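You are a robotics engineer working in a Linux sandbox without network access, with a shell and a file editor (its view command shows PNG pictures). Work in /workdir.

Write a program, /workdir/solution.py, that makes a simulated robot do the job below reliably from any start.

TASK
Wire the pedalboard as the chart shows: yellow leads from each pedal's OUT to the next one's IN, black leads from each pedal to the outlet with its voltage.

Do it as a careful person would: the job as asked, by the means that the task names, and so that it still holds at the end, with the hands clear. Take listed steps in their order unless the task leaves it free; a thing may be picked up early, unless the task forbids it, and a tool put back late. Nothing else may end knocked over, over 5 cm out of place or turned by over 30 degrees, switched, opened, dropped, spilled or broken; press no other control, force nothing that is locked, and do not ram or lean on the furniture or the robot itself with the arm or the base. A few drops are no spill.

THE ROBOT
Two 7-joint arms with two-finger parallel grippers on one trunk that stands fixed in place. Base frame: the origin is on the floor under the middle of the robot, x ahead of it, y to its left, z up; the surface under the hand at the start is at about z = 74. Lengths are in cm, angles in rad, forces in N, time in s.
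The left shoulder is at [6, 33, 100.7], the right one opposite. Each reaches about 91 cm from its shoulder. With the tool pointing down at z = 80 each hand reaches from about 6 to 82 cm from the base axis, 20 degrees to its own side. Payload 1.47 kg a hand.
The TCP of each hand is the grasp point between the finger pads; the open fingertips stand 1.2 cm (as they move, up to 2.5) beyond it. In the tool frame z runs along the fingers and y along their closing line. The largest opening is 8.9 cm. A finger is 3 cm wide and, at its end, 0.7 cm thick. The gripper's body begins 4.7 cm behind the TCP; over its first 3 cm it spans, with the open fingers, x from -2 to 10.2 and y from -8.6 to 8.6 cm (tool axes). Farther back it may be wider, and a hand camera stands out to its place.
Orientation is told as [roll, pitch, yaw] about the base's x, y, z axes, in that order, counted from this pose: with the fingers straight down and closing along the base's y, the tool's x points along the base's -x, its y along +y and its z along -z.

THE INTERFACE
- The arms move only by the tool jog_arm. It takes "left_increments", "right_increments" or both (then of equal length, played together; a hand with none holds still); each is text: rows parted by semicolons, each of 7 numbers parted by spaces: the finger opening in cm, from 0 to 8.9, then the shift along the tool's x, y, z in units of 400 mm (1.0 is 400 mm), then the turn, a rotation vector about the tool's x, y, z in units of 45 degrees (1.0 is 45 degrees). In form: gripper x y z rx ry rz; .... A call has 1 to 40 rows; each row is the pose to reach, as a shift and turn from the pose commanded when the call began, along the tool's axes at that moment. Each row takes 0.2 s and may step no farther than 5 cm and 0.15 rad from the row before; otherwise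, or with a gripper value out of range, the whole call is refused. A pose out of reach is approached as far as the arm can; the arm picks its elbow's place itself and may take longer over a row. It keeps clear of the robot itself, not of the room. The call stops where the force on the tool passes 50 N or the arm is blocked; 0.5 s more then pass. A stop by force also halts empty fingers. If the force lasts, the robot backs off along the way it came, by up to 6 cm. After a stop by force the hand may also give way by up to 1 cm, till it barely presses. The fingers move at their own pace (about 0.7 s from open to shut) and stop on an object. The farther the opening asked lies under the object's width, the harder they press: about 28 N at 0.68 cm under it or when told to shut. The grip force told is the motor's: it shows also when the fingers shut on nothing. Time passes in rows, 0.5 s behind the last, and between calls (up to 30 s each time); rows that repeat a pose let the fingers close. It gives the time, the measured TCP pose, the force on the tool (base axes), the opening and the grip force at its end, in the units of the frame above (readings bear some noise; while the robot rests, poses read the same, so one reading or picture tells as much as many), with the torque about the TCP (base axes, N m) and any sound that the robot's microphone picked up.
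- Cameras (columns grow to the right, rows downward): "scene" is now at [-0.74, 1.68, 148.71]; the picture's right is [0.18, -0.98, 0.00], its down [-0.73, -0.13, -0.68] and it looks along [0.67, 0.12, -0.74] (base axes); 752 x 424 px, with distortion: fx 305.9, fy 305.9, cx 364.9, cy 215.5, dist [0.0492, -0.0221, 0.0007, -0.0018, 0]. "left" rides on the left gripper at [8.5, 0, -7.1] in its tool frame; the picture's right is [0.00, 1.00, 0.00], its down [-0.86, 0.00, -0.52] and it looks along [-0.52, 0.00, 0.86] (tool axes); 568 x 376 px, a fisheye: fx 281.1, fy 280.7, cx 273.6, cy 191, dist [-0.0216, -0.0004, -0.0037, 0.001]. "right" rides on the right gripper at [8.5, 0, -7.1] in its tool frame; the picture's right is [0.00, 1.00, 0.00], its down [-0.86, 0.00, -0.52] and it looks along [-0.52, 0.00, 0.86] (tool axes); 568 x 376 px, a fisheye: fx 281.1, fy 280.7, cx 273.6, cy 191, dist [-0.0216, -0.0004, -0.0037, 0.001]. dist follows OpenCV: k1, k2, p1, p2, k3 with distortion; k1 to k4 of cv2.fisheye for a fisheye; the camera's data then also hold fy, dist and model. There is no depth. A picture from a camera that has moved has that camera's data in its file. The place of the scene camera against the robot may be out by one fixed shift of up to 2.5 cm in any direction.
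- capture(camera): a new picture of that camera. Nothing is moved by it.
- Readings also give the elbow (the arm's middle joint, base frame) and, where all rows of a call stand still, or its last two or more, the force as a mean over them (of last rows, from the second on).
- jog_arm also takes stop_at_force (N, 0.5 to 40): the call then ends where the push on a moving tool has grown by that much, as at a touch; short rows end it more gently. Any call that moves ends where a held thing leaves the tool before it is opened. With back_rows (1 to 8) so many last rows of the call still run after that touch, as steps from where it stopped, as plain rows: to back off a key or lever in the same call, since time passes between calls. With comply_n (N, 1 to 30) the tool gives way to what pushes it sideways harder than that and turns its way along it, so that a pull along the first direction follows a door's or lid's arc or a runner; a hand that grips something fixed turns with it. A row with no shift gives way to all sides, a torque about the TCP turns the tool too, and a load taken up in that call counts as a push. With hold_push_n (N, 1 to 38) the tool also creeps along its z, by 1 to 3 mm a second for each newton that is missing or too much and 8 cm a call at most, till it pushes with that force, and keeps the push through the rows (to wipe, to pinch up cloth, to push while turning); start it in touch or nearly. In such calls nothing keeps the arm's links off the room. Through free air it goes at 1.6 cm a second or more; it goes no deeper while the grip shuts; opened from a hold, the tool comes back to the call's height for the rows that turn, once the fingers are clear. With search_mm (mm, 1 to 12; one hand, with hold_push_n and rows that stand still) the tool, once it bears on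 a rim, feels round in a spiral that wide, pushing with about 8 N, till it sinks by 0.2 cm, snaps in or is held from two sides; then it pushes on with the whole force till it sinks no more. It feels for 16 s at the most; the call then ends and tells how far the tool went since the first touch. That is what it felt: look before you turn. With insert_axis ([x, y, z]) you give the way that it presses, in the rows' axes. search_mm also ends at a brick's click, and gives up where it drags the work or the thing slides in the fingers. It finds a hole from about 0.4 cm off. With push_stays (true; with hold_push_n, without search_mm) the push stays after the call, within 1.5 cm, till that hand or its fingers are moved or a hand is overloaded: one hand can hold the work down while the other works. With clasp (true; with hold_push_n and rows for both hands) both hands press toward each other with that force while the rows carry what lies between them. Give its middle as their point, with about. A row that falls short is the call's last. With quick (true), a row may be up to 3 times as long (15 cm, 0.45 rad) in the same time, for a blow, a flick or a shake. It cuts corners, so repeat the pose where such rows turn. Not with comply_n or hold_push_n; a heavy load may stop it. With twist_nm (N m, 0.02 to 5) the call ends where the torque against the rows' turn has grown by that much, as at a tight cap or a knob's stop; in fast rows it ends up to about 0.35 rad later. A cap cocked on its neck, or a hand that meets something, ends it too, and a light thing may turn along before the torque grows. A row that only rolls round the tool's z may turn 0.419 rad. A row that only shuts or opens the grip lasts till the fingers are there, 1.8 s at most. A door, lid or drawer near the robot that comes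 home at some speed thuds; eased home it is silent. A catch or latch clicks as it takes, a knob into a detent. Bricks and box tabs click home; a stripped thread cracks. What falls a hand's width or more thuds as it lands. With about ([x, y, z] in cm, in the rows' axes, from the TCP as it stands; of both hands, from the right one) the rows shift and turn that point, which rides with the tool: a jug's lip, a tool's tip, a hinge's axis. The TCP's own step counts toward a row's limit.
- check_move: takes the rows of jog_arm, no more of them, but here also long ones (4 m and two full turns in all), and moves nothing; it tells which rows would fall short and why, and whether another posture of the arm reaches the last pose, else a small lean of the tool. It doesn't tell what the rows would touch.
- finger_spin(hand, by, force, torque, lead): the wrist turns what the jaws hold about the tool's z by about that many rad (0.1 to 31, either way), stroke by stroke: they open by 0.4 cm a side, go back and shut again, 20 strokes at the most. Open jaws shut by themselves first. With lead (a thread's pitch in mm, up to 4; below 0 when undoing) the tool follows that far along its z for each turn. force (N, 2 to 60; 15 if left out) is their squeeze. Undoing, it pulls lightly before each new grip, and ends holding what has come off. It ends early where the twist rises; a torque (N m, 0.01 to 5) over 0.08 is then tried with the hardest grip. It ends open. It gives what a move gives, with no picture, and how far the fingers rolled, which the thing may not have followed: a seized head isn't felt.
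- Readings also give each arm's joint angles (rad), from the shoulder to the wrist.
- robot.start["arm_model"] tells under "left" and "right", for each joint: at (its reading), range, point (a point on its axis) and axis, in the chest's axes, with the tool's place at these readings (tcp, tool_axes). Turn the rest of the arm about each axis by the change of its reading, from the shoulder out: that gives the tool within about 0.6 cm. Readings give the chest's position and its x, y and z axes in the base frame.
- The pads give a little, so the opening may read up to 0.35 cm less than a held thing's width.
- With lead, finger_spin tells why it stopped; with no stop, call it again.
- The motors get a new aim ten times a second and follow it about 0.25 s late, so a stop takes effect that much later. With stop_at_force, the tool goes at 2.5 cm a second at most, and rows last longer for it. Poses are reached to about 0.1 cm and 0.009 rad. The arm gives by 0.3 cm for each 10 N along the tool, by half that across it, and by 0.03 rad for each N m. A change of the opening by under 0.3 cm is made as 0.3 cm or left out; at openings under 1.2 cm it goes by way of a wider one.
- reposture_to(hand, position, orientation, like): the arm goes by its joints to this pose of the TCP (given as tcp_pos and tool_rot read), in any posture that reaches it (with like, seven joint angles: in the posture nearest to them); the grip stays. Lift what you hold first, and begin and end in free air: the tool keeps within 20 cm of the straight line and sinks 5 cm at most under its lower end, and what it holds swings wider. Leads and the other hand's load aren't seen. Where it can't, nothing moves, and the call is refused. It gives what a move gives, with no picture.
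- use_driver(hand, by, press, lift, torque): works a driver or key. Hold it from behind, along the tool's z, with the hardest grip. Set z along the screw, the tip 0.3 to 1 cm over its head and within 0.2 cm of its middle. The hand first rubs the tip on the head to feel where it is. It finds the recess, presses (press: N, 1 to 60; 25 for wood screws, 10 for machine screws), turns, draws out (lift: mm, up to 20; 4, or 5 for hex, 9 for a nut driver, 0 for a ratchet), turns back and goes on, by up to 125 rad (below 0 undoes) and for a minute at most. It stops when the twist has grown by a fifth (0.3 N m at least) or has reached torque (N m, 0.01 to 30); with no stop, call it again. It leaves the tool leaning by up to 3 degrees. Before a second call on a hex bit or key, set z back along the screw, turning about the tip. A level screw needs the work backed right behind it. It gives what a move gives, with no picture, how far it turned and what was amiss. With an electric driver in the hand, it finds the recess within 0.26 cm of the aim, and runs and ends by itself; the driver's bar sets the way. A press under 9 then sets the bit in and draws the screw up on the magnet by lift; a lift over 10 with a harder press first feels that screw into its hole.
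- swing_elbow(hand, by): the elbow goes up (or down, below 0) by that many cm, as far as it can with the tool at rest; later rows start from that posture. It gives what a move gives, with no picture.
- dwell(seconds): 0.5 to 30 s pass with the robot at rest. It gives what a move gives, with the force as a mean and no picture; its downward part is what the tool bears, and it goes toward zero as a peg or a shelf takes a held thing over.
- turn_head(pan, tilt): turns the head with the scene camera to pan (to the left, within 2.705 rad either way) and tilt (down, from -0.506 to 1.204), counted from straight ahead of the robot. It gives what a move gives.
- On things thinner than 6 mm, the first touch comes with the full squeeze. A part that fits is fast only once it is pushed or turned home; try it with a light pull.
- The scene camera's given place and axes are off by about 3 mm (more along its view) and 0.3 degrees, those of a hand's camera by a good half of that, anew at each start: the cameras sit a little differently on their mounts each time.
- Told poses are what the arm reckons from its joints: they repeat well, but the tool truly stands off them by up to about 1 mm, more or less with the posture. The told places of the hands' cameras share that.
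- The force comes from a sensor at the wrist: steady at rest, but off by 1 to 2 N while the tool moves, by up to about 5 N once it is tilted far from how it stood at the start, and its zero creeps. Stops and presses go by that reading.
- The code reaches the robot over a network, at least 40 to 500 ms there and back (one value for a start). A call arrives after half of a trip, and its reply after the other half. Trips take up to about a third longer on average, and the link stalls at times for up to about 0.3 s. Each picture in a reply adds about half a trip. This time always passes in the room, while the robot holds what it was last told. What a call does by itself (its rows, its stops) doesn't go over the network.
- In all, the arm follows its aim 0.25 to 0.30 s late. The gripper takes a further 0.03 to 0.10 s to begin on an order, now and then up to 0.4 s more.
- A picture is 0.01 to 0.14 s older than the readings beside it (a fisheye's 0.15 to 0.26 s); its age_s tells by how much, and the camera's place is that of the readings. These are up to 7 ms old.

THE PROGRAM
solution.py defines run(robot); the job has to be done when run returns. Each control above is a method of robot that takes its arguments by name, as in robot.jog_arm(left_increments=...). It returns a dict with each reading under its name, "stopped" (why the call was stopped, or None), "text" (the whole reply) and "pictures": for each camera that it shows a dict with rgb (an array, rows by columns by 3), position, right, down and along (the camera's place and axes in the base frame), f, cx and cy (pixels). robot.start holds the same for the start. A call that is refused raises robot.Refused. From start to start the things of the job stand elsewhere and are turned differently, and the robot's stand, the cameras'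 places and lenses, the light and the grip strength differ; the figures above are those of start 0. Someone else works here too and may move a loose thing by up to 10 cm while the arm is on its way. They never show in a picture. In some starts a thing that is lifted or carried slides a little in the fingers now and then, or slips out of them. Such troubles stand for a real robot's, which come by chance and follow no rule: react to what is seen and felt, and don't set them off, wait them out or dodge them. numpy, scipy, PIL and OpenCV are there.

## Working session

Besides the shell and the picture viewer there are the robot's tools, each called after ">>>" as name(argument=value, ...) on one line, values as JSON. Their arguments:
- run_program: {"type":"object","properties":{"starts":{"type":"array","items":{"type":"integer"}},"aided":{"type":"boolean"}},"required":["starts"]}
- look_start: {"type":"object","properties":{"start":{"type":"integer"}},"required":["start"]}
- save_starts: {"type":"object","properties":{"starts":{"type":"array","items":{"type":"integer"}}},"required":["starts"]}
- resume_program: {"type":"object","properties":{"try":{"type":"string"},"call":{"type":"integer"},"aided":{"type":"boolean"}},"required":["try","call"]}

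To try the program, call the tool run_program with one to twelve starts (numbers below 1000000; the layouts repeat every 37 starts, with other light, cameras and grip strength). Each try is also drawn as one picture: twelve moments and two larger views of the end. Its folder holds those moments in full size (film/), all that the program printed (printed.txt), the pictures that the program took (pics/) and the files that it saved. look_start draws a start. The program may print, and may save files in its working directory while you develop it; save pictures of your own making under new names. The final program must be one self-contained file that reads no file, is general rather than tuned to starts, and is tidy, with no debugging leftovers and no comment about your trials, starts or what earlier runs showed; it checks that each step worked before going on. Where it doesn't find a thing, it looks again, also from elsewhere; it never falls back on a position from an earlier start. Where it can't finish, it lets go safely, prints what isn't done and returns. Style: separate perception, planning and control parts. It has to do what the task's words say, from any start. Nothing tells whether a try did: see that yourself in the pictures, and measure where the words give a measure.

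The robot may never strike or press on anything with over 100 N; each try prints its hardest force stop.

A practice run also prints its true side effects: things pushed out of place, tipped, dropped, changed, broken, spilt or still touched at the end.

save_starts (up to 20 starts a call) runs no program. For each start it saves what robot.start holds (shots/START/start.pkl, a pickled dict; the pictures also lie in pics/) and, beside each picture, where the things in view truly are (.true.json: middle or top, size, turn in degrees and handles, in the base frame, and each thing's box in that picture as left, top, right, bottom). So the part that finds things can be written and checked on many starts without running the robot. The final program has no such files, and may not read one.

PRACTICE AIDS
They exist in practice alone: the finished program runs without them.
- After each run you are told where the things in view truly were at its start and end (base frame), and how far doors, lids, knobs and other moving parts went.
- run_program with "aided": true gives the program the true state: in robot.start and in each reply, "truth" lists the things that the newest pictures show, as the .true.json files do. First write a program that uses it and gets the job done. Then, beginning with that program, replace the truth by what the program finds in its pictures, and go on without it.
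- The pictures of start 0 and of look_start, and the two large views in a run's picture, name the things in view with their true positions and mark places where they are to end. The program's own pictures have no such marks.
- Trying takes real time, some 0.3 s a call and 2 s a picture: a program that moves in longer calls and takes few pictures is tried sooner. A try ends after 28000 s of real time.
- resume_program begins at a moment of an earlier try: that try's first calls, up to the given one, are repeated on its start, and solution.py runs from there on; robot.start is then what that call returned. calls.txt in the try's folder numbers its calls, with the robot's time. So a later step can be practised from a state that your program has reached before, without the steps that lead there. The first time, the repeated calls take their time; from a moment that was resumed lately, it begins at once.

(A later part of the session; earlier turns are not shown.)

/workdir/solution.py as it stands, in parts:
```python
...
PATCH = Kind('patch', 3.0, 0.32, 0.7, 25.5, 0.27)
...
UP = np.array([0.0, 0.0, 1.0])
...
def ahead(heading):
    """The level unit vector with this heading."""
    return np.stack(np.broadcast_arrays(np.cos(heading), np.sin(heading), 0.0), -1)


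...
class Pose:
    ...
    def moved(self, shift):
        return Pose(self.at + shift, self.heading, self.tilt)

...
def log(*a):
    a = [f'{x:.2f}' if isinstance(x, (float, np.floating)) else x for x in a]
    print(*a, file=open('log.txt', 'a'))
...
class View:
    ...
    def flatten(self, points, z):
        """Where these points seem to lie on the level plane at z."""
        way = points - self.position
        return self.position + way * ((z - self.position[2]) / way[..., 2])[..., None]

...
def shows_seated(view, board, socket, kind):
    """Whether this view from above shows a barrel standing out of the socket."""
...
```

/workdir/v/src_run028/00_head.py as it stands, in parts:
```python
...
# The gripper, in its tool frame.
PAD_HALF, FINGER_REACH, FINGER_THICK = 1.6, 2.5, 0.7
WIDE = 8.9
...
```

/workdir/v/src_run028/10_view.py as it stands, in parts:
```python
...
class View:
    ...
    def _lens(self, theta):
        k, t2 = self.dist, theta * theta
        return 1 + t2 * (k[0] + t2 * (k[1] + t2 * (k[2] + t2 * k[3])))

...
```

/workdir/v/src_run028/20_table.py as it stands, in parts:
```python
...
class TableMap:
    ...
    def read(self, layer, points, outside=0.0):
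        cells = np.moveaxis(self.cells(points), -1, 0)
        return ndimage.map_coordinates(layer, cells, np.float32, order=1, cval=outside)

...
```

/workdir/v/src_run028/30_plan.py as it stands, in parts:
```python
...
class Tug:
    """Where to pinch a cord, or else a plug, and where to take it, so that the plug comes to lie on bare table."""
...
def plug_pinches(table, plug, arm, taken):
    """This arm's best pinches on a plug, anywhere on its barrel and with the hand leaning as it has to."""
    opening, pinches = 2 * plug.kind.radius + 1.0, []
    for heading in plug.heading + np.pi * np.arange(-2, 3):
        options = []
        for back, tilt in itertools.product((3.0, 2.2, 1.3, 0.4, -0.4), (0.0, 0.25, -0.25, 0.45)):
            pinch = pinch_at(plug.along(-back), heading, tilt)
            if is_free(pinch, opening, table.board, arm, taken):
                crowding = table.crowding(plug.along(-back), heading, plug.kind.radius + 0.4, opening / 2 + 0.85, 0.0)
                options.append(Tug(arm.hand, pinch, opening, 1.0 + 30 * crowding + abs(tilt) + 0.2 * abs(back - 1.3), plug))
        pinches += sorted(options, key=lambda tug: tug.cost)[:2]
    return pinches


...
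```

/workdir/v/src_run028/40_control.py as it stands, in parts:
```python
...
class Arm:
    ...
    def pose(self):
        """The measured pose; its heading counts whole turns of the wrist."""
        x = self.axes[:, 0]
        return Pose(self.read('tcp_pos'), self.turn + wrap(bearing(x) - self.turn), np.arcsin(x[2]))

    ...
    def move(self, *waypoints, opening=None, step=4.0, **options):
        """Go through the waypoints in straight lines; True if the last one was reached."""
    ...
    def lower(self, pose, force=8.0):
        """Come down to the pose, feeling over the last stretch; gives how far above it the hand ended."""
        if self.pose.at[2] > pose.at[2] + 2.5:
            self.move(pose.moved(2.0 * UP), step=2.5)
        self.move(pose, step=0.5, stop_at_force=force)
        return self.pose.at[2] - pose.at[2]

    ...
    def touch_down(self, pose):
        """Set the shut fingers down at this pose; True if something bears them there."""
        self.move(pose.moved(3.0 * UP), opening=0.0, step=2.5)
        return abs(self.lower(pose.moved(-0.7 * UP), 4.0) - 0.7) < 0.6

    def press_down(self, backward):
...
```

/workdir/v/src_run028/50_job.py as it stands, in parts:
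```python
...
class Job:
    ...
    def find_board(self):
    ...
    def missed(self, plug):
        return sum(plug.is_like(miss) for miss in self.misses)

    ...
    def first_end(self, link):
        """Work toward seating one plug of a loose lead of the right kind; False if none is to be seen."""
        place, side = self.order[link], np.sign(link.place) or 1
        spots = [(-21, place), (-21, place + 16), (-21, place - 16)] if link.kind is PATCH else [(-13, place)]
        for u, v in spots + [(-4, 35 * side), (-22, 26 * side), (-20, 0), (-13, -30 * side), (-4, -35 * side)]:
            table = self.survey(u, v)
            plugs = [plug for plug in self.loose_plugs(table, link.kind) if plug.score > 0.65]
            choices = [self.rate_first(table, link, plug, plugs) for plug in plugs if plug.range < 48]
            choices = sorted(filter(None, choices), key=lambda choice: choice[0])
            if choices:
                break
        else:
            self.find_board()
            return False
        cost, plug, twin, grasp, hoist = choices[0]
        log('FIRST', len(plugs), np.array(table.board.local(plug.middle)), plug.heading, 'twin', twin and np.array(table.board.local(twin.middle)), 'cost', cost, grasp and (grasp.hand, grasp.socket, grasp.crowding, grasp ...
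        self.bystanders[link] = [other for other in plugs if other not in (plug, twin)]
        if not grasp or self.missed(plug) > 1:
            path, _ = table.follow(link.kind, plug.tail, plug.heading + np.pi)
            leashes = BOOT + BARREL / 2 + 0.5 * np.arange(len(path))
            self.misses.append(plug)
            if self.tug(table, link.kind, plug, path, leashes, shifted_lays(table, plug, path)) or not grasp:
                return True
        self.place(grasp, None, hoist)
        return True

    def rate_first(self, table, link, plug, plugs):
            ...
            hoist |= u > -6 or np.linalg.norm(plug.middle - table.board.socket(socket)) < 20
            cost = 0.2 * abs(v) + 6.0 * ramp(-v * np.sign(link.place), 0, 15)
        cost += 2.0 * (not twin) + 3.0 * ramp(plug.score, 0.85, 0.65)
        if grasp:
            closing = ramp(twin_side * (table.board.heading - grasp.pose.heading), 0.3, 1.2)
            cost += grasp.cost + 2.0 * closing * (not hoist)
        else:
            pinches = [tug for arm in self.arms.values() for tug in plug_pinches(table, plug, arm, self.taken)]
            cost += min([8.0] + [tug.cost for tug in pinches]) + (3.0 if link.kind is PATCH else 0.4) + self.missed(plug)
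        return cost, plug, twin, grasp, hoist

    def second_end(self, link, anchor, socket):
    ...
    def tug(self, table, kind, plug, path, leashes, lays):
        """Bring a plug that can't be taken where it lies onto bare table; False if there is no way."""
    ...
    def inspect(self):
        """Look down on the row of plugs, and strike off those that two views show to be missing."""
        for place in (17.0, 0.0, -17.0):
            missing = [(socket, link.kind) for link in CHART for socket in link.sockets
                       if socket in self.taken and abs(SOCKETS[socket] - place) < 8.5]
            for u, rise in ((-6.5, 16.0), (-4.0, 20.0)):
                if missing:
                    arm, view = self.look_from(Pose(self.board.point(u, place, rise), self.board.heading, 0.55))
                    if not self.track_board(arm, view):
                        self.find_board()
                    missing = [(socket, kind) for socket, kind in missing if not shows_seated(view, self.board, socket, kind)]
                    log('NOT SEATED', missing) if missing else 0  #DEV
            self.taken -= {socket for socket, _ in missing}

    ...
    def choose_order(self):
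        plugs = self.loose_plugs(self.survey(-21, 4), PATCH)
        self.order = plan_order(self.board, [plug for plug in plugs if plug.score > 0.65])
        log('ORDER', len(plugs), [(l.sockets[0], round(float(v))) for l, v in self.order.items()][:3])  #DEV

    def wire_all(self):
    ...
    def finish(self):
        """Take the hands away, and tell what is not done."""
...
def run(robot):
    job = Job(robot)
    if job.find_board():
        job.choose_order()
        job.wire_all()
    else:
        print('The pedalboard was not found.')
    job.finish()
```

View /workdir/v/a.png

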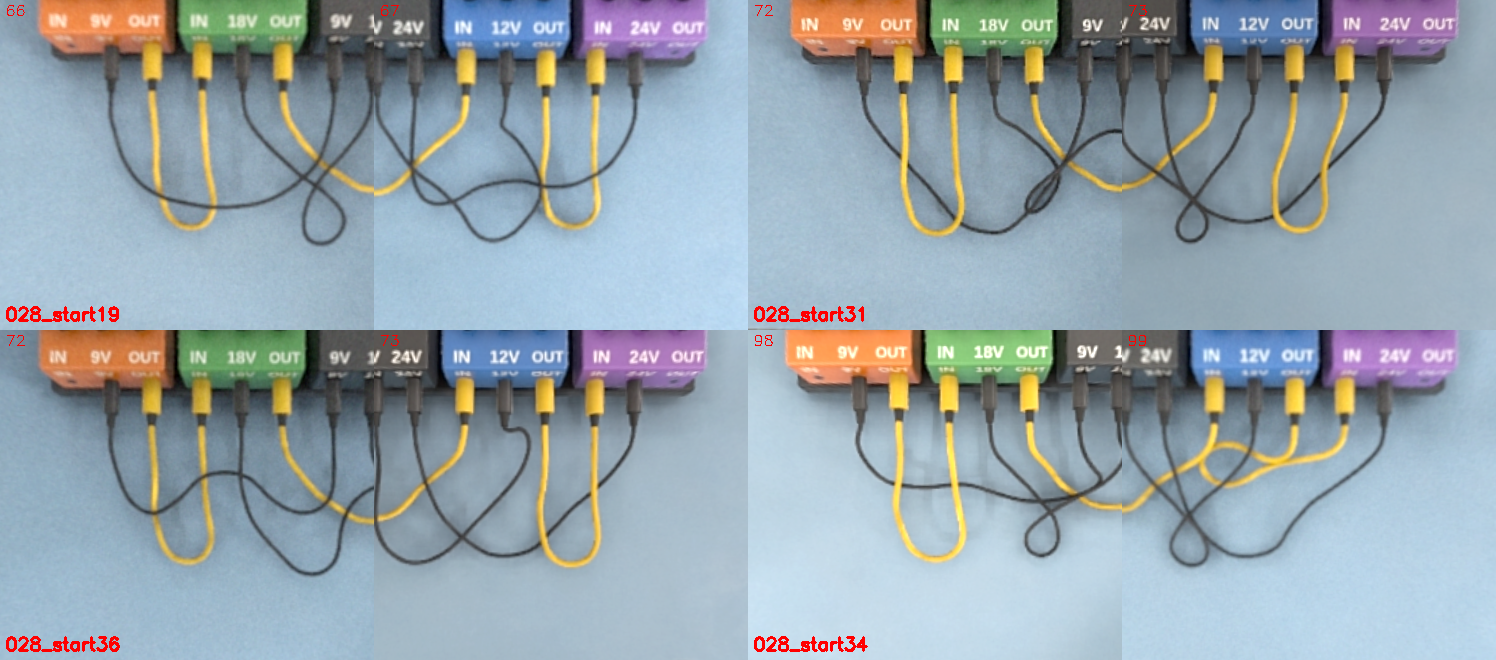

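```bash
cd /workdir; grep -n -i "passed" runs/028_start3*/calls.txt runs/028_start3*/log.txt | cut -c1-400 | head; ls runs/028_start31 | head -20; cat dev/hooks.py
```

```text
runs/028_start31/log.txt:621:  418 r jog5 t896 r2415 [65.49 -5.6  83.59] err [ 0.01 -0.03  0.68] h0.43/0.43 tilt0.101 F [-0.1  0.7 -0.9] gap 0.00 q [ 0.4  0.7  0.   1.5 -0.   0.9  0. ] stop_at_force stopped in row 5 (right hand): the force on the tool passed its limit at 50 N (the reading
runs/028_start34/log.txt:378:  250 l jog4 t416 r1064 [74.46 -3.79 83.86] err [0.07 0.02 0.79] h-0.49/-0.49 tilt0.398 F [1.  0.7 1.6] gap 0.00 q [ 0.5  1.   0.   1.1 -0.   0.7  0. ] stop_at_force stopped in row 4 (left hand): the force on the tool passed its limit at 50 N (the readings
runs/028_start36/log.txt:83:  55 r jog4 t119 r298 [71.43  8.6  83.8 ] err [-0.06  0.09  0.73] h0.57/0.57 tilt0.396 F [-0.3 -1.1  0.3] gap 0.00 q [ 0.6  1.   0.   1.1 -0.   0.7  0. ] stop_at_force stopped in row 4 (right hand): the force on the tool passed its limit at 50 N (the reading
calls.txt
film
film.png
log.txt
pics
printed.txt
shot000.pkl
shot001.pkl
shot002.pkl
shot003.pkl
shot004.pkl
shot005.pkl
shot006.pkl
shot007.pkl
shot008.pkl
shot009.pkl
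shot010.pkl
shot011.pkl
shot012.pkl
shot013.pkl
import pickle, time, os
np.set_printoptions(precision=2, suppress=True, linewidth=220)
_N = [0]; _T0 = time.time(); _CALLS=[0]; _CAP=4500
def log(*a):
    a = [f'{x:.2f}' if isinstance(x, (float, np.floating)) else x for x in a]
    print(*a, file=open('log.txt', 'a'))
def keep(arm, picture):
    _CALLS[0]+=1
    p = dict(picture); p['cam'] = arm.hand
    p['state'] = {k: v for k, v in arm.reading.items() if k not in ('pictures', 'arm_model')}
    pickle.dump(p, open(f'shot{_N[0]:03d}.pkl', 'wb')); log(f'  [shot {_N[0]} call {_CALLS[0]}]'); _N[0] += 1
def told(arm, what, n, goal, options):
    _CALLS[0]+=1
    if time.time()-_T0>_CAP: raise SystemError('dev cap')
    r = arm.reading; p = arm.pose
    extra = [l[:110] for l in r['text'].splitlines() if 'heard' in l or 'went since' in l]
    log(f'  {_CALLS[0]} {arm.hand[0]} {what}{n} t{r["t"]:.0f} r{time.time()-_T0:.0f}', p.at, 'err', p.at - goal.at, f'h{p.heading:.2f}/{goal.heading:.2f} tilt{p.tilt:.3f}',
        'F', arm.read('force').round(1), 'gap', arm.gap, 'q', arm.read('joint angles').round(1), ','.join(options), (r['stopped'] or '')[:90], *extra)
def log_state(J):
    st = dict(call=_CALLS[0], board=(J.board.x, J.board.y, J.board.heading), taken=sorted(J.taken), snapped=sorted(J.snapped), sides={k: float(v) for k, v in J.mate_sides.items()}, parked=sorted(J.parked), order=[(CHART.index(l), round(float(v), 1)) for l, v in J.order.items()],
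              by={CHART.index(l): [(p.kind.name, p.shoulder.round(2).tolist(), round(float(p.heading), 3)) for p in b] for l, b in J.bystanders.items()},
              misses=[(p.kind.name, p.shoulder.round(2).tolist(), round(float(p.heading), 3)) for p in J.misses],
              arms={h: (float(a.turn), float(a.opening), [round(float(x), 3) for x in a.sightings], [round(float(x), 3) for x in a.setbacks]) for h, a in J.arms.items()})
    st['board'] = tuple(map(float, st['board']))
    print(repr(st), file=open('states.txt', 'a'))
def restore(robot, st):
    J = Job(robot); _CALLS[0] = st['call']
    J.board = Board(*st['board']); J.taken = set(st['taken']); J.snapped = set(st['snapped']); J.parked = set(st['parked'])
    J.order = {CHART[i]: v for i, v in st['order']} if 'order' in st else plan_order(J.board, [])
    J.mate_sides = dict(st.get('sides', {}))
    mk = lambda k, s, h: Plug(PATCH if k == 'patch' else POWER, np.array(s), h, 1.0)
    for i, b in st.get('by', {}).items(): J.bystanders[CHART[i]] = [mk(*p) for p in b]
    J.misses = [mk(*p) for p in st.get('misses', [])]
    for h, (turn, opening, sightings, setbacks) in st['arms'].items():
        a = J.arms[h]; a.turn, a.opening, a.sightings, a.setbacks = turn, opening, sightings, setbacks
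    return J
```

```bash
cd /workdir; cat src/10_view.py src/25_hand.py
```

```text
# ------------------------------------------------------------------ perception


def box_corners(xs, ys, zs):
    return np.array(list(itertools.product(xs, ys, zs)), float)


def box_edges(corners, count=12):
    """Points on all lines between the corners, as a fisheye bends them."""
    share = np.linspace(0, 1, count)[:, None]
    return np.concatenate([a + share * (b - a) for a, b in itertools.combinations(corners, 2)])


class View:
    """One picture of a hand camera that sits setback behind its told place, with the hand's pose at the time."""

    def __init__(self, picture, tcp, axes, gap, setback=0.0):
        self.rgb = np.asarray(picture['rgb'], np.float32)
        self.tcp, self.axes, self.gap, self.setback = tcp, axes, gap, setback
        u, _, vt = np.linalg.svd(np.array([picture['right'], picture['down'], picture['along']], float).T)
        self.rotation = u @ vt
        self.position = np.array(picture['position'], float) - setback * self.rotation[:, 2]
        self.focal = np.array([picture['f'], picture.get('fy', picture['f'])])
        self.centre = np.array([picture['cx'], picture['cy']])
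        self.dist = np.array(picture['dist'], float)

    def _lens(self, theta):
        k, t2 = self.dist, theta * theta
        return 1 + t2 * (k[0] + t2 * (k[1] + t2 * (k[2] + t2 * k[3])))

    def project(self, points):
        q = (points - self.position) @ self.rotation
        off = np.hypot(q[..., 0], q[..., 1]) + 1e-9
        theta = np.minimum(np.arctan2(off, q[..., 2]), 1.5)
        return q[..., :2] * (theta * self._lens(theta) / off)[..., None] * self.focal + self.centre

    def rays(self, pixels):
        m = (pixels - self.centre) / self.focal
        off = np.hypot(m[..., 0], m[..., 1]) + 1e-9
        theta = off
        for _ in range(5):
            theta = off / self._lens(theta)
        return np.concatenate([m * (np.sin(theta) / off)[..., None], np.cos(theta)[..., None]], -1) @ self.rotation.T

    def flatten(self, points, z):
        """Where these points seem to lie on the level plane at z."""
        way = points - self.position
        return self.position + way * ((z - self.position[2]) / way[..., 2])[..., None]

    def sample(self, points, image=None):
        pixels = self.project(points).astype(np.float32)
        return cv2.remap(self.rgb if image is None else image, pixels[..., 0], pixels[..., 1], cv2.INTER_LINEAR)

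    def open_pixels(self):
        """The part of the picture inside the lens's circle that the gripper leaves free."""
        rows, columns = np.indices(self.rgb.shape[:2])
        free = (np.hypot(columns - self.centre[0], rows - self.centre[1]) < 1.0 * self.focal[0]).astype(np.uint8)
        half = self.gap / 2
        tip = FINGER_REACH - 1.3 * (max(self.gap - 3.0, 0.0) / (WIDE - 3.0)) ** 2
        parts = [box_corners((-2, 2.8), (-6, 6), (-7, -4.7))]
        for side in (-1, 1):
            parts.append(box_corners((-PAD_HALF, PAD_HALF), (side * half, side * (half + 1.3)), (tip - 4.2, tip)))
            parts.append(np.concatenate([
                box_corners((-1.3, 1.3), (side * half, side * (half + 1.9)), (tip - 3.9,)),
                box_corners((-1.3, 1.3), (side * half * 0.5, side * (half * 0.8 + 4.8)), (tip - 6.3, -6))]))
        for corners in parts:
            pixels = self.project(self.tcp + box_edges(corners, 4) @ self.axes.T)
            cv2.fillConvexPoly(free, cv2.convexHull(np.round(pixels).astype(np.int32)), 0)
        return cv2.erode(free, np.ones((11, 11), np.uint8), borderValue=0).astype(np.float32)


def level_grid(x0, x1, y0, y1, z, scale):
    xs, ys = np.arange(x0, x1, 1 / scale), np.arange(y0, y1, 1 / scale)
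    return np.stack(np.broadcast_arrays(xs[:, None], ys[None, :], z), -1)


def case_colours(rgb):
    """For each pedal, where this image has the colour of its case."""
    hue, saturation, value = cv2.split(cv2.cvtColor(rgb / 255, cv2.COLOR_RGB2HSV))
    return [(abs((hue - pedal[3] + 180) % 360 - 180) < spread) & (saturation > least) & (value > 0.12)
            for pedal, spread, least in zip(PEDALS, (12, 30, 18, 25), (0.62, 0.35, 0.62, 0.35))]


def spot_board(views):
    """The board's rough pose from the colours of the pedals' tops, or None."""
    scale = 2
    grid = level_grid(30, 105, -50, 70, TABLE_Z + PEDAL_RISE, scale)
    cases = np.any([case_colours(view.sample(grid)) for view in views], axis=0).astype(np.float32)
    cases = [cv2.blur(case, (9 * scale + 1, 12 * scale + 1)) for case in cases]
    best, board = 1.2, None
    for heading in np.radians(np.arange(-30, 31, 1.5)):
        total = 0
        for case, pedal in zip(cases, PEDALS):
            dx, dy, _ = Board(0, 0, heading).point(5.5, pedal[2]) * scale
            total = total + cv2.warpAffine(case, np.float32([[1, 0, -dy], [0, 1, -dx]]), case.shape[::-1])
        total = cv2.GaussianBlur(total, (0, 0), 1.5)
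        cell = np.unravel_index(total.argmax(), total.shape)
        if total[cell] > best:
            best, board = total[cell], Board(*grid[cell][:2], heading)
    return board


def pedal_outline(middle, camera_u, camera_v):
    """Places on a pedal's outline as seen from there: u, v, rise and the way out."""
    places = []
    for v in middle + np.linspace(-3.2, 3.2, 5):
        places += [(0.0, v, PEDAL_RISE if camera_u > 0 else BOARD_RISE, -1, 0), (PEDAL_DEPTH, v, PEDAL_RISE, 1, 0)]
    for side in (-1, 1):
        if side * (camera_v - middle) < PEDAL_HALF:
            places += [(u, middle + side * PEDAL_HALF, PEDAL_RISE, 0, side) for u in (1.0, 1.8, 7.0, 8.5, 10.0)]
    return places


def shows_moved(view, board):
    """Whether this view shows the pedals' colours beyond one side of where the board's pose has them."""
    free, out, sides = view.open_pixels(), np.array([[1.0], [2.0]]), {}
    for k, pedal in enumerate(PEDALS):
        u, v, rise, du, dv = np.transpose(pedal_outline(pedal[2], *board.local(view.position)))
        points = board.point(u + du * out, v + dv * out, rise)
        stray = case_colours(view.sample(points))[k]
        for row, column in np.argwhere(view.sample(points, free) > 0.99):
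            sides.setdefault((du[column], dv[column]), []).append(stray[row, column])
    return any(len(side) >= 6 and np.mean(side) > 0.2 for side in sides.values())


def find_edges(view, board, radius):
    """Where each pedal's colour ends: the places on the outlines, each with how far out the edge shows."""
    steps = np.arange(-radius - 0.6, radius + 0.6, 0.02)
    out, along = np.meshgrid(steps, np.linspace(-0.6, 0.6, 9))
    frame, edges = np.ones(view.rgb.shape[:2], np.float32), []
    for _, _, middle, hue in PEDALS:
        colour = view.rgb @ np.float32(np.cos(np.radians(hue - np.array([0, 120, 240]))) / 1.5)
        for u, v, rise, du, dv in pedal_outline(middle, *board.local(view.position)):
            strip = board.point(u + du * out + dv * along, v + dv * out + du * along, rise)
            profile = np.percentile(view.sample(strip, colour), 65, axis=0)
            shown = ndimage.minimum_filter1d(view.sample(strip, frame).min(0) > 0.99, 41) & (abs(steps) < radius)
            drop = -12.5 * ndimage.gaussian_filter1d(profile, 5, order=1) * shown
            inside = ndimage.uniform_filter1d(profile, 25, origin=12)[drop.argmax()]
            if inside > 8 and drop.max() > max(6, 0.3 * inside):
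                edges.append((u, v, rise, du, dv, steps[drop.argmax()]))
    return np.reshape(edges, (-1, 6)).T


def fit_board(view, board):
    """The board's pose and the camera's setback that fit the pedals' outlines, given a rough pose; else None."""
    for radius in (2.5, 0.8):
        u, v, rise, du, dv, out = find_edges(view, board, radius)
        if len(out) < 5:
            return None
        camera_u, camera_v = board.local(view.position)
        outward = np.outer(du, ahead(board.heading)) + np.outer(dv, ahead(board.heading + np.pi / 2))
        slope = (du * (u - camera_u) + dv * (v - camera_v)) / (view.position[2] - TABLE_Z - rise)
        effect = np.c_[du, dv, dv * u - du * v, (outward + np.outer(slope, UP)) @ view.rotation[:, 2]]
        fit = least_squares(lambda q: np.r_[(effect @ q - out) / (1 + slope ** 2), q[2], 0.1 * q[3]], np.zeros(4),
                            loss='cauchy', f_scale=0.07, x_scale=[1, 1, 0.05, 1])
        board = Board(*board.point(*fit.x[:2])[:2], board.heading + fit.x[2])
    good = abs(fit.fun[:-2]) < 0.2
    return (board, view.setback + fit.x[3]) if good[du != 0].sum() >= 3 and good[dv != 0].sum() >= 2 else None
@dataclass
class Held:
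    """A plug in the fingers: where its shoulder sits in the tool frame, and the tilt that keeps it level."""
    kind: Kind
    shoulder: np.ndarray
    tilt: float

    @property
    def way(self):
        return np.array([np.cos(self.tilt), 0.0, np.sin(self.tilt)])

    def pose_for(self, shoulder, heading):
        """The TCP pose that puts the plug's shoulder there."""
        pose = Pose(shoulder, heading, self.tilt)
        return pose.moved(-pose.axes @ self.shoulder)


def measure_held(view, held):
    """How far ahead of and beside its expected place the held plug shows, or None if it doesn't."""
    kind, scale = held.kind, 25
    steps = np.arange(-1.6, kind.pin + 1.8, 1 / scale)
    along, across = np.meshgrid(steps, np.arange(-1.6, 1.6, 1 / scale), indexing='ij')
    plane = held.shoulder + along[..., None] * held.way + across[..., None] * [0, 1, 0]
    red, green, blue = cv2.split(cv2.GaussianBlur(view.sample(view.tcp + plane @ view.axes.T), (0, 0), 1.0))
    tint = (blue - red) / (blue + red + 20)
    table_tint, light = (max(np.percentile(layer[along > 0.5], 60), 0.02) for layer in (tint, green))
    solid = np.maximum(ramp(tint / table_tint, 0.75, 0.35), ramp(green / light, 0.6, 0.4)).astype(np.float32)

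    sight = (view.position - view.tcp) @ view.axes - held.shoulder
    slant = sight @ held.way / np.linalg.norm(np.cross(sight, held.way))
    pin = np.hypot(np.maximum(along - kind.pin + kind.pin_radius, 0), across) < kind.pin_radius
    shape = pin | (np.hypot(np.maximum(along, 0) / slant, across) < kind.radius)
    depth = ndimage.distance_transform_edt(shape) - ndimage.distance_transform_edt(~shape)
    rim = (abs(depth) < 0.22 * scale) & (along > -0.2)
    inside, outside = rim & shape, rim & ~shape
    kernel = (inside / inside.sum() - outside / outside.sum()).astype(np.float32)
    match = cv2.matchTemplate(solid, kernel[scale:-scale, scale // 2:-(scale // 2)], cv2.TM_CCORR)
    row, column = ndimage.center_of_mass(np.maximum(match - 0.92 * match.max(), 1e-9))
    beside = (column - scale // 2) / scale

    strip = np.log(blue[:, abs(across[0] - beside) < 0.13].mean(1) + 0.15 * light)
    root = (row - scale) / scale - kind.pin_radius * slant
    edge = ndimage.gaussian_filter1d(strip, 0.08 * scale, order=1) * scale * (abs(steps - root) < 0.55)
    if match.max() < 0.25 or edge.max() < 1.2:
        return None
    return np.average(steps, weights=np.maximum(edge - 0.6 * edge.max(), 0)) + kind.pin_radius * slant, beside


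def shows_seated(view, board, socket, kind):
    """Whether this view from above shows a barrel standing out of the socket."""
    u, v = np.meshgrid(np.linspace(-2.3, -1.5, 5), SOCKETS[socket] + np.linspace(-0.3, 0.3, 5))
    red, green, blue = np.median(view.sample(board.point(u, v, SOCKET_RISE)).reshape(-1, 3), 0)
    if kind is PATCH:
        return blue < 0.6 * green
    u, v = np.meshgrid(np.linspace(-6, -2, 9), SOCKETS[socket] + np.linspace(-4, 4, 17))
    return green < 0.62 * np.percentile(view.sample(board.point(u, v))[..., 1], 70) and blue > 0.6 * green
```

```bash
cd /workdir; cat src/20_table.py; cat build.py
```

```text
def disc(radius):
    size = 2 * int(round(radius)) + 1
    return cv2.getStructuringElement(cv2.MORPH_ELLIPSE, (size, size))


def ramp(value, low, high):
    return np.clip((value - low) / (high - low), 0, 1)


def masked_blur(image, mask, sigma):
    """The image smoothed over the masked pixels alone, and carried on into the gaps between them."""
    total, weight = 0.0, 1e-12
    for scale, share in ((1, 1.0), (4, 0.02), (16, 1e-4)):
        small = [cv2.resize(layer, None, fx=1 / (2 * scale), fy=1 / (2 * scale), interpolation=cv2.INTER_AREA)
                 for layer in (image * mask, mask)]
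        blurred = [cv2.resize(cv2.GaussianBlur(layer, (0, 0), sigma / 2), image.shape[::-1]) for layer in small]
        total, weight = total + share * blurred[0], weight + share * blurred[1]
    return total / weight


class TableMap:
    """What one view shows of the leads, laid flat at the height of a lying plug."""
    SCALE = 8
    Z = TABLE_Z + 0.55

    def __init__(self, view, board):
        self.view, self.board = view, board
        span = min(1.4 * (view.position[2] - TABLE_Z), 42)
        self.grid = level_grid(*(view.position[:2, None] + [-span, span]).ravel(), self.Z, self.SCALE)
        self.origin = self.grid[0, 0]
        self.rgb = view.sample(self.grid)
        self.seen = (view.sample(self.grid, view.open_pixels()) > 0.99) & ~self._behind_board()
        self._classify()

    def cells(self, points):
        return (points[..., :2] - self.origin[:2]) * self.SCALE

    def read(self, layer, points, outside=0.0):
        cells = np.moveaxis(self.cells(points), -1, 0)
        return ndimage.map_coordinates(layer, cells, np.float32, order=1, cval=outside)

    def colour(self, kind):
        return self.yellow if kind is PATCH else self.black

    def barrel(self, kind):
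        return self.yellow if kind is PATCH else self.glossy_black

    def _behind_board(self):
        corners = box_corners((-0.5, BOARD_DEPTH), (-BOARD_HALF - 0.1, BOARD_HALF + 0.1), (1.4, 3.0))
        cases = box_corners((-0.1, BOARD_DEPTH), (-BOARD_HALF + 1.2, BOARD_HALF - 1.2), (PEDAL_RISE + 0.2,))
        flat = self.view.flatten(self.board.point(*np.r_[corners, cases].T), self.Z)
        hidden = np.zeros(self.grid.shape[:2], np.uint8)
        cv2.fillConvexPoly(hidden, cv2.convexHull(np.round(self.cells(flat)[:, ::-1]).astype(np.int32)), 1)
        return hidden > 0

    def _find_top(self, blank):
        """The table top: the hull of the large blank patches."""
        count, labels, stats, _ = cv2.connectedComponentsWithStats(blank.astype(np.uint8))
        large = np.flatnonzero(stats[1:, cv2.CC_STAT_AREA] > 60 * self.SCALE ** 2) + 1
        top = np.zeros(blank.shape, np.uint8)
        if len(large):
            cv2.fillConvexPoly(top, cv2.convexHull(cv2.findNonZero(np.isin(labels, large).astype(np.uint8))), 1)
        return top > 0

    def _classify(self):
        """Split the picture into table top, yellow, black and bare metal, each from 0 to 1."""
        red, green, blue = cv2.split(cv2.GaussianBlur(self.rgb, (0, 0), 0.6))
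        u, v = self.board.local(self.grid)
        tint = cv2.GaussianBlur((blue - red) / (blue + red + 20), (0, 0), 1.2)
        sure = self.seen & (u > -22) & (abs(v) < 42)
        usual_tint, usual_blue = (np.median(layer[sure if sure.sum() > 500 else self.seen]) for layer in (tint, blue))
        blank = self.seen & (tint > 0.35 * usual_tint) & (blue > 0.35 * usual_blue)
        blank = cv2.morphologyEx(blank.astype(np.uint8), cv2.MORPH_OPEN, disc(3))
        self.top = self._find_top(blank)
        inner = (cv2.erode(blank, disc(2)) * self.top).astype(np.float32)
        light, warmth = (masked_blur(layer, inner, self.SCALE) + 1e-3 for layer in (green, red / (blue + 5)))

        on, bright = self.seen & self.top, green / light
        self.yellow = ramp(((red + green) / 2 - blue) / light, 0.0, 0.5) * on
        plain = ramp(self.yellow, 0.5, 0.1) * on
        grey = ramp(red / (blue + 5) / warmth, 1.1, 1.3) * plain
        self.black = ramp(bright, 0.78, 0.52) * plain
        self.metal = np.maximum(grey * ramp(bright, 0.62, 0.88), ramp(bright, 1.15, 1.35) * plain)
        self.pin = np.maximum(self.metal, 0.8 * np.maximum(grey, self.black))
        self.glossy_black = np.maximum(self.black, grey * ramp(bright, 1.0, 0.8))
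        self.dark_line = ramp(cv2.morphologyEx(np.minimum(bright, 1), cv2.MORPH_BLACKHAT, disc(4)), 0.1, 0.28) * plain
        self.thing = np.maximum(self.yellow, np.maximum(self.black, self.metal))

    def _plug_score(self, kind, shoulders, headings):
        """How well a plug of this kind fits at each of these places, at most 1."""
        way, side = ahead(headings), ahead(headings + np.pi / 2)

        def mean(layer, alongs, acrosses):
            spots = np.array(list(itertools.product(alongs, acrosses)))
            points = shoulders[..., None, :] + spots[:, :1] * way[..., None, :] + spots[:, 1:] * side[..., None, :]
            return self.read(layer, points).mean(-1)

        colour, body = self.colour(kind), (-0.45, -1.0, -1.6, -2.2)
        barrel = mean(self.barrel(kind), body, (-kind.radius + 0.2, 0, kind.radius - 0.2))
        beside = mean(colour, body, (-kind.radius - 0.3, kind.radius + 0.3))
        shine, pins = (self.pin, np.linspace(0.5, 2.7, 5)) if kind is PATCH else (self.metal, (0.3, 0.5, 0.7))
        pin = mean(shine, pins, (-0.1, 0.1)) - 0.5 * mean(shine, pins, (-0.7, 0.7))
        boot = mean(self.black, (-3.1, -3.4), (-0.08, 0.08)) - 0.6 * mean(self.black, (-3.3, -3.6), (-0.7, 0.7))
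        front = mean(self.barrel(kind), (0.6, 0.85), (-0.45, 0, 0.45))
        fit = 0.3 * barrel - 0.2 * beside + 0.45 * np.minimum(pin / 0.65, 1) + 0.25 * boot - 0.15 * front
        return fit - 1.5 * np.maximum(0.75 - barrel, 0) - np.maximum(0.2 - pin, 0)

    def plugs(self, kind):
        """The loose plugs of this kind."""
        kernel = disc(0.75 * kind.radius * self.SCALE).astype(np.float32)
        thick = cv2.filter2D(self.barrel(kind), -1, kernel / kernel.sum()) > 0.7
        middles = self.grid[::2, ::2][thick[::2, ::2]]
        if not len(middles):
            return []
        headings = np.radians(np.arange(0, 360, 10.0))
        shoulders = middles[:, None] + ahead(headings) * BARREL / 2
        scores = self._plug_score(kind, shoulders, np.broadcast_to(headings, shoulders.shape[:2]))
        turns, scores = scores.argmax(1), scores.max(1)
        found = []
        while scores.max() > 0.35:
            best = scores.argmax()
            plug = self._refine(kind, shoulders[best, turns[best]], headings[turns[best]])
            scores[np.linalg.norm(middles - middles[best], axis=1) < 1.0] = 0
            if plug.score > 0.5 and not any(plug.overlaps(other) for other in found):
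                found.append(plug)
        return found

    def find_again(self, plug):
        """This plug as this view shows it, or None."""
        return next((other for other in self.plugs(plug.kind) if other.is_like(plug, 1.6)), None)

    def _refine(self, kind, shoulder, heading):
        middle = shoulder - ahead(heading) * BARREL / 2
        moves = box_corners(*[np.arange(-2, 3)] * 3)
        for step in (0.16, 0.07):
            middles = middle + moves * [step, step, 0]
            headings = heading + moves[:, 2] * step / 2
            scores = self._plug_score(kind, middles + ahead(headings) * BARREL / 2, headings)
            weight = np.exp((scores - scores.max()) / 0.012)
            middle, heading = weight @ middles / weight.sum(), weight @ headings / weight.sum()
        middle = self.view.flatten(middle, TABLE_Z + kind.radius)
        return Plug(kind, middle + ahead(heading) * BARREL / 2, wrap(heading), scores.max(),
                    np.linalg.norm(middle - self.view.position))

    def crowding(self, centre, heading, inner, outer, shift):
        """The share of the strips beside this line, where the fingers land and close, that is not bare table."""
        acrosses = np.r_[np.linspace(inner, outer + shift, 7), -np.linspace(inner, outer - shift, 7)]
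        spots = np.array(list(itertools.product(np.linspace(-PAD_HALF, PAD_HALF, 17), acrosses)))
        points = centre + spots[:, :1] * ahead(heading) + spots[:, 1:] * ahead(heading + np.pi / 2)
        return np.mean(self.read(self.thing, points) > 0.55)

    def cord_beside(self, kind, point, heading):
        """The shift from this place onto the cord that runs by it with this heading, or None."""
        shifts = np.outer(np.linspace(-2.5, 2.5, 101), ahead(heading + np.pi / 2))
        points = self.view.flatten(point + shifts[:, None] + np.outer(np.linspace(-0.8, 0.8, 9), ahead(heading)), self.Z)
        cover = ndimage.gaussian_filter1d(self.read(self.colour(kind), points).mean(1), 3)
        best = np.argmax(cover - 0.15 * np.linalg.norm(shifts, axis=1))
        return shifts[best] if cover[best] > 0.3 else None

    def room(self):
        """For each cell, how far it is from the nearest lead and from the table's edge."""
        leads = cv2.morphologyEx((np.maximum(self.yellow, self.black) > 0.55).astype(np.uint8), cv2.MORPH_OPEN, disc(1))
        top = np.pad(self.top.astype(np.uint8), 1)
        return (cv2.distanceTransform(1 - leads, cv2.DIST_L2, 3) / self.SCALE,
                cv2.distanceTransform(top, cv2.DIST_L2, 3)[1:-1, 1:-1] / self.SCALE)

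    def follow(self, kind, start, heading, plugs=()):
        """Follow a cord from start, by a beam search for a smooth path along its colour.

        Gives the path as far as the cord shows, and for each of the plugs the cost and the path of reaching it.
        """
        step, turns = 0.5, np.linspace(-0.45, 0.45, 11)
        near_yellow = cv2.dilate(self.yellow, disc(2))
        evidence = (np.maximum(self.yellow, 0.41 * self.black) if kind is PATCH
                    else np.maximum(np.maximum(self.black, self.dark_line) * (1 - 0.5 * near_yellow), 0.41 * near_yellow))
        misfit = np.where(self.seen & self.top, 1 - np.minimum(cv2.blur(evidence, (2, 2), anchor=(0, 0)) / 0.75, 1), 0.45)
        shifts = np.linspace(-0.4, 0.4, 5)
        paths = (self.view.flatten(start, self.Z) + shifts[:, None] * ahead(heading + np.pi / 2))[:, None]
        headings, bends, costs = np.full(5, float(heading)), np.zeros(5), shifts ** 2
        shown, gain, reached = paths[2], 0.0, [(np.inf, None)] * len(plugs)
        for count in range(1, int(1.25 * kind.cord / step)):
            parents, bend = np.repeat(np.arange(len(costs)), len(turns)), np.tile(turns, len(costs))
            way = headings[parents] + bend
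            ends = paths[parents, -1] + step * ahead(way)
            astray = self.read(misfit, ends, 0.45)
            cost = costs[parents] + astray + 2.0 * bend ** 2 + 2.0 * (bend - bends[parents]) ** 2
            order, grain = np.argsort(cost), np.where(astray > 0.44, 2.0, 1.0)[:, None]
            keys = (np.round(np.c_[ends[:, :2] / 0.25, way / 0.15] / grain) * grain)[order] @ [1e7, 1e3, 1]
            kept = order[np.sort(np.unique(keys, return_index=True)[1])[:900]]
            paths = np.concatenate([paths[parents[kept]], ends[kept, None]], 1)
            headings, bends, costs = way[kept], bend[kept], cost[kept]
            if 0.35 * count - costs[0] > gain and count * step < 1.1 * kind.cord:
                shown, gain = paths[0], 0.35 * count - costs[0]
            for k, plug in enumerate(plugs):
                miss = np.linalg.norm(paths[:, -1, :2] - plug.tail[:2], axis=1)
                total = (costs + (miss / 0.6) ** 2 + (wrap(headings - plug.heading) / 0.6) ** 2
                         + ((count * step - kind.cord) / 3.5) ** 2)
                if total.min() < reached[k][0]:
                    reached[k] = total.min(), paths[total.argmin()]
        return shown, reached
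import sys,glob,re
dev='final' not in sys.argv
extra=[a for a in sys.argv[1:] if a.endswith('.py')]
parts=[]
for f in sorted(glob.glob('/workdir/src/*.py')):
    parts.append(open(f).read().strip('\n'))
    if dev and f.endswith('00_head.py'): parts.append(open('/workdir/dev/hooks.py').read())
parts+=[open(f).read() for f in extra]
s='\n\n\n'.join(parts)+'\n'
if not dev:
    s=''.join(l for l in s.splitlines(True) if '#DEV' not in l).replace('except self.robot.Refused as why:','except self.robot.Refused:')
compile(s,'solution.py','exec')
open('/workdir/solution.py','w').write(s)
```

```bash
cd /workdir; python - <<'E'
import re
def sub(f,a,b):
    s=open(f).read(); assert s.count(a)==1,(f,a,s.count(a)); open(f,'w').write(s.replace(a,b))
sub('src/40_control.py','''        """Set the shut fingers down at this pose; True if something bears them there."""
        self.move(pose.moved(3.0 * UP), opening=0.0, step=2.5)
        return abs(self.lower(pose.moved(-0.7 * UP), 4.0) - 0.7) < 0.6
''','''        """Set the shut fingers gently down at this pose; True if something bears them there."""
        self.move(pose.moved(2.8 * UP), opening=0.0, step=2.5)
        if self.lower(pose.moved(0.5 * UP), 4.0) > 0.3:
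            return False
        self.move(pose.moved(-0.7 * UP), step=0.12, stop_at_force=4.0)
        return self.stopped
''')
sub('src/20_table.py','''        points = self.view.flatten(point + shifts[:, None] + np.outer(np.linspace(-0.8, 0.8, 9), ahead(heading)), self.Z)
''','''        stretch = point + np.outer(np.linspace(-0.8, 0.8, 9), ahead(heading))
        points = self.view.flatten(stretch + shifts[:, None], self.Z)
''')
sub('src/20_table.py','''        evidence = (np.maximum(self.yellow, 0.41 * self.black) if kind is PATCH
                    else np.maximum(np.maximum(self.black, self.dark_line) * (1 - 0.5 * near_yellow), 0.41 * near_yellow))
        misfit = np.where(self.seen & self.top, 1 - np.minimum(cv2.blur(evidence, (2, 2), anchor=(0, 0)) / 0.75, 1), 0.45)
''','''        dark = np.maximum(self.black, self.dark_line) * (1 - 0.5 * near_yellow)
        own, crossing = (self.yellow, self.black) if kind is PATCH else (dark, near_yellow)
        evidence = cv2.blur(np.maximum(own, 0.41 * crossing), (2, 2), anchor=(0, 0))
        misfit = np.where(self.seen & self.top, 1 - np.minimum(evidence / 0.75, 1), 0.45)
''')
sub('src/30_plan.py','''                options.append(Tug(arm.hand, pinch, opening, 1.0 + 30 * crowding + abs(tilt) + 0.2 * abs(back - 1.3), plug))
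''','''                cost = 1.0 + 30 * crowding + abs(tilt) + 0.2 * abs(back - 1.3)
                options.append(Tug(arm.hand, pinch, opening, cost, plug))
''')
sub('src/50_job.py','''            cost += min([8.0] + [tug.cost for tug in pinches]) + (3.0 if link.kind is PATCH else 0.4) + self.missed(plug)
''','''            cost += min([8.0] + [tug.cost for tug in pinches]) + (3.0 if link.kind is PATCH else 0.4)
            cost += self.missed(plug)
''')
sub('src/50_job.py','''                    missing = [(socket, kind) for socket, kind in missing if not shows_seated(view, self.board, socket, kind)]
''','''                    missing = [plug for plug in missing if not shows_seated(view, self.board, *plug)]
''')
sub('src/50_job.py','''    if job.find_board():
        job.choose_order()
        job.wire_all()
    else:
        print('The pedalboard was not found.')
    job.finish()''','''    try:
        if job.find_board():
            job.choose_order()
            job.wire_all()
        else:
            print('The pedalboard was not found.')
    except robot.Refused as refusal:
        print(f'Stopped at a refused call: {refusal}')
    job.finish()''')
E
python build.py final; awk 'length>120{print FILENAME": "FNR": "length}' solution.py; python -m pyflakes solution.py 2>&1 | head; wc solution.py; python build.py
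```

```text
python3.13: No module named pyflakes
 1644  9619 80401 solution.py
```

```bash
cd /workdir; python build.py final; cat > dev/lint.py <<'E'
import ast,re,collections
src=open('/workdir/solution.py').read(); t=ast.parse(src)
words=collections.Counter(re.findall(r'[A-Za-z_]\w*',src))
for n in ast.walk(t):
    if isinstance(n,(ast.FunctionDef,ast.ClassDef)) and words[n.name]<2: print('unused def',n.name)
for n in t.body:
    if isinstance(n,ast.Assign):
        for x in ast.walk(n.targets[0]):
            if isinstance(x,ast.Name) and words[x.id]<2: print('unused const',x.id)
    if isinstance(n,(ast.Import,ast.ImportFrom)):
        for a in n.names:
            if words[a.asname or a.name]<2: print('unused import',a.name)
for f in ast.walk(t):
    if isinstance(f,ast.FunctionDef):
        st={x.id for x in ast.walk(f) if isinstance(x,ast.Name) and isinstance(x.ctx,ast.Store)}|{a.arg for a in f.args.args}
        ld={x.id for x in ast.walk(f) if isinstance(x,ast.Name) and isinstance(x.ctx,ast.Load)}
        u=st-ld-{'_','self'}
        if u: print('unused local',f.name,u)
attrs=collections.Counter(x.attr for x in ast.walk(t) if isinstance(x,ast.Attribute) and isinstance(x.ctx,ast.Load))
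for x in ast.walk(t):
    if isinstance(x,ast.Attribute) and isinstance(x.ctx,ast.Store) and not attrs[x.attr]: print('unused attr',x.attr)
for w in ('log(','DEV','open(','pickle','truth','start '): 
    for i,l in enumerate(src.splitlines()):
        if w in l and 'np.log' not in l: print(w,i+1,l.strip()[:100])
E
python dev/lint.py; python build.py
```

```text
unused def rays
unused const FINGER_THICK
unused local shows_seated {'red'}
unused local _find_top {'count'}
unused local first_end {'cost'}
start  1393 board, start = self.board, arm.pose
```

```bash
cd /workdir; grep -ln "\.rays(" dev/*.py | head; python - <<'E'
def sub(f,a,b):
    s=open(f).read(); assert s.count(a)==1,(f,a,s.count(a)); open(f,'w').write(s.replace(a,b))
s=open('src/10_view.py').read()
i=s.index('    def rays('); j=s.index('    def flatten(')
rays=s[i:j]
open('src/10_view.py','w').write(s[:i]+s[j:])
import textwrap
open('dev/rays_patch.txt','w').write(textwrap.dedent(rays))
sub('src/10_view.py','''    def _lens(self, theta):
        k, t2 = self.dist, theta * theta
        return 1 + t2 * (k[0] + t2 * (k[1] + t2 * (k[2] + t2 * k[3])))

''','''    def _lens(self, theta):
        k, t2 = self.dist, theta * theta
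        return 1 + t2 * (k[0] + t2 * (k[1] + t2 * (k[2] + t2 * k[3])))

''')
sub('src/00_head.py','PAD_HALF, FINGER_REACH, FINGER_THICK = 1.6, 2.5, 0.7','PAD_HALF, FINGER_REACH = 1.6, 2.5')
sub('src/25_hand.py','    red, green, blue = np.median(','    _, green, blue = np.median(')
sub('src/20_table.py','count, labels, stats, _ =','_, labels, stats, _ =')
sub('src/50_job.py','        cost, plug, twin, grasp, hoist = choices[0]','        _, plug, twin, grasp, hoist = choices[0]')
sub('src/50_job.py',"'cost', cost, grasp and","'cost', choices[0][0], grasp and")
E
grep -n "FINGER_THICK" dev/*.py | head -3; python build.py final; python dev/lint.py; python build.py; cp -r src v/src_run029
```

```text
start  1385 board, start = self.board, arm.pose
```

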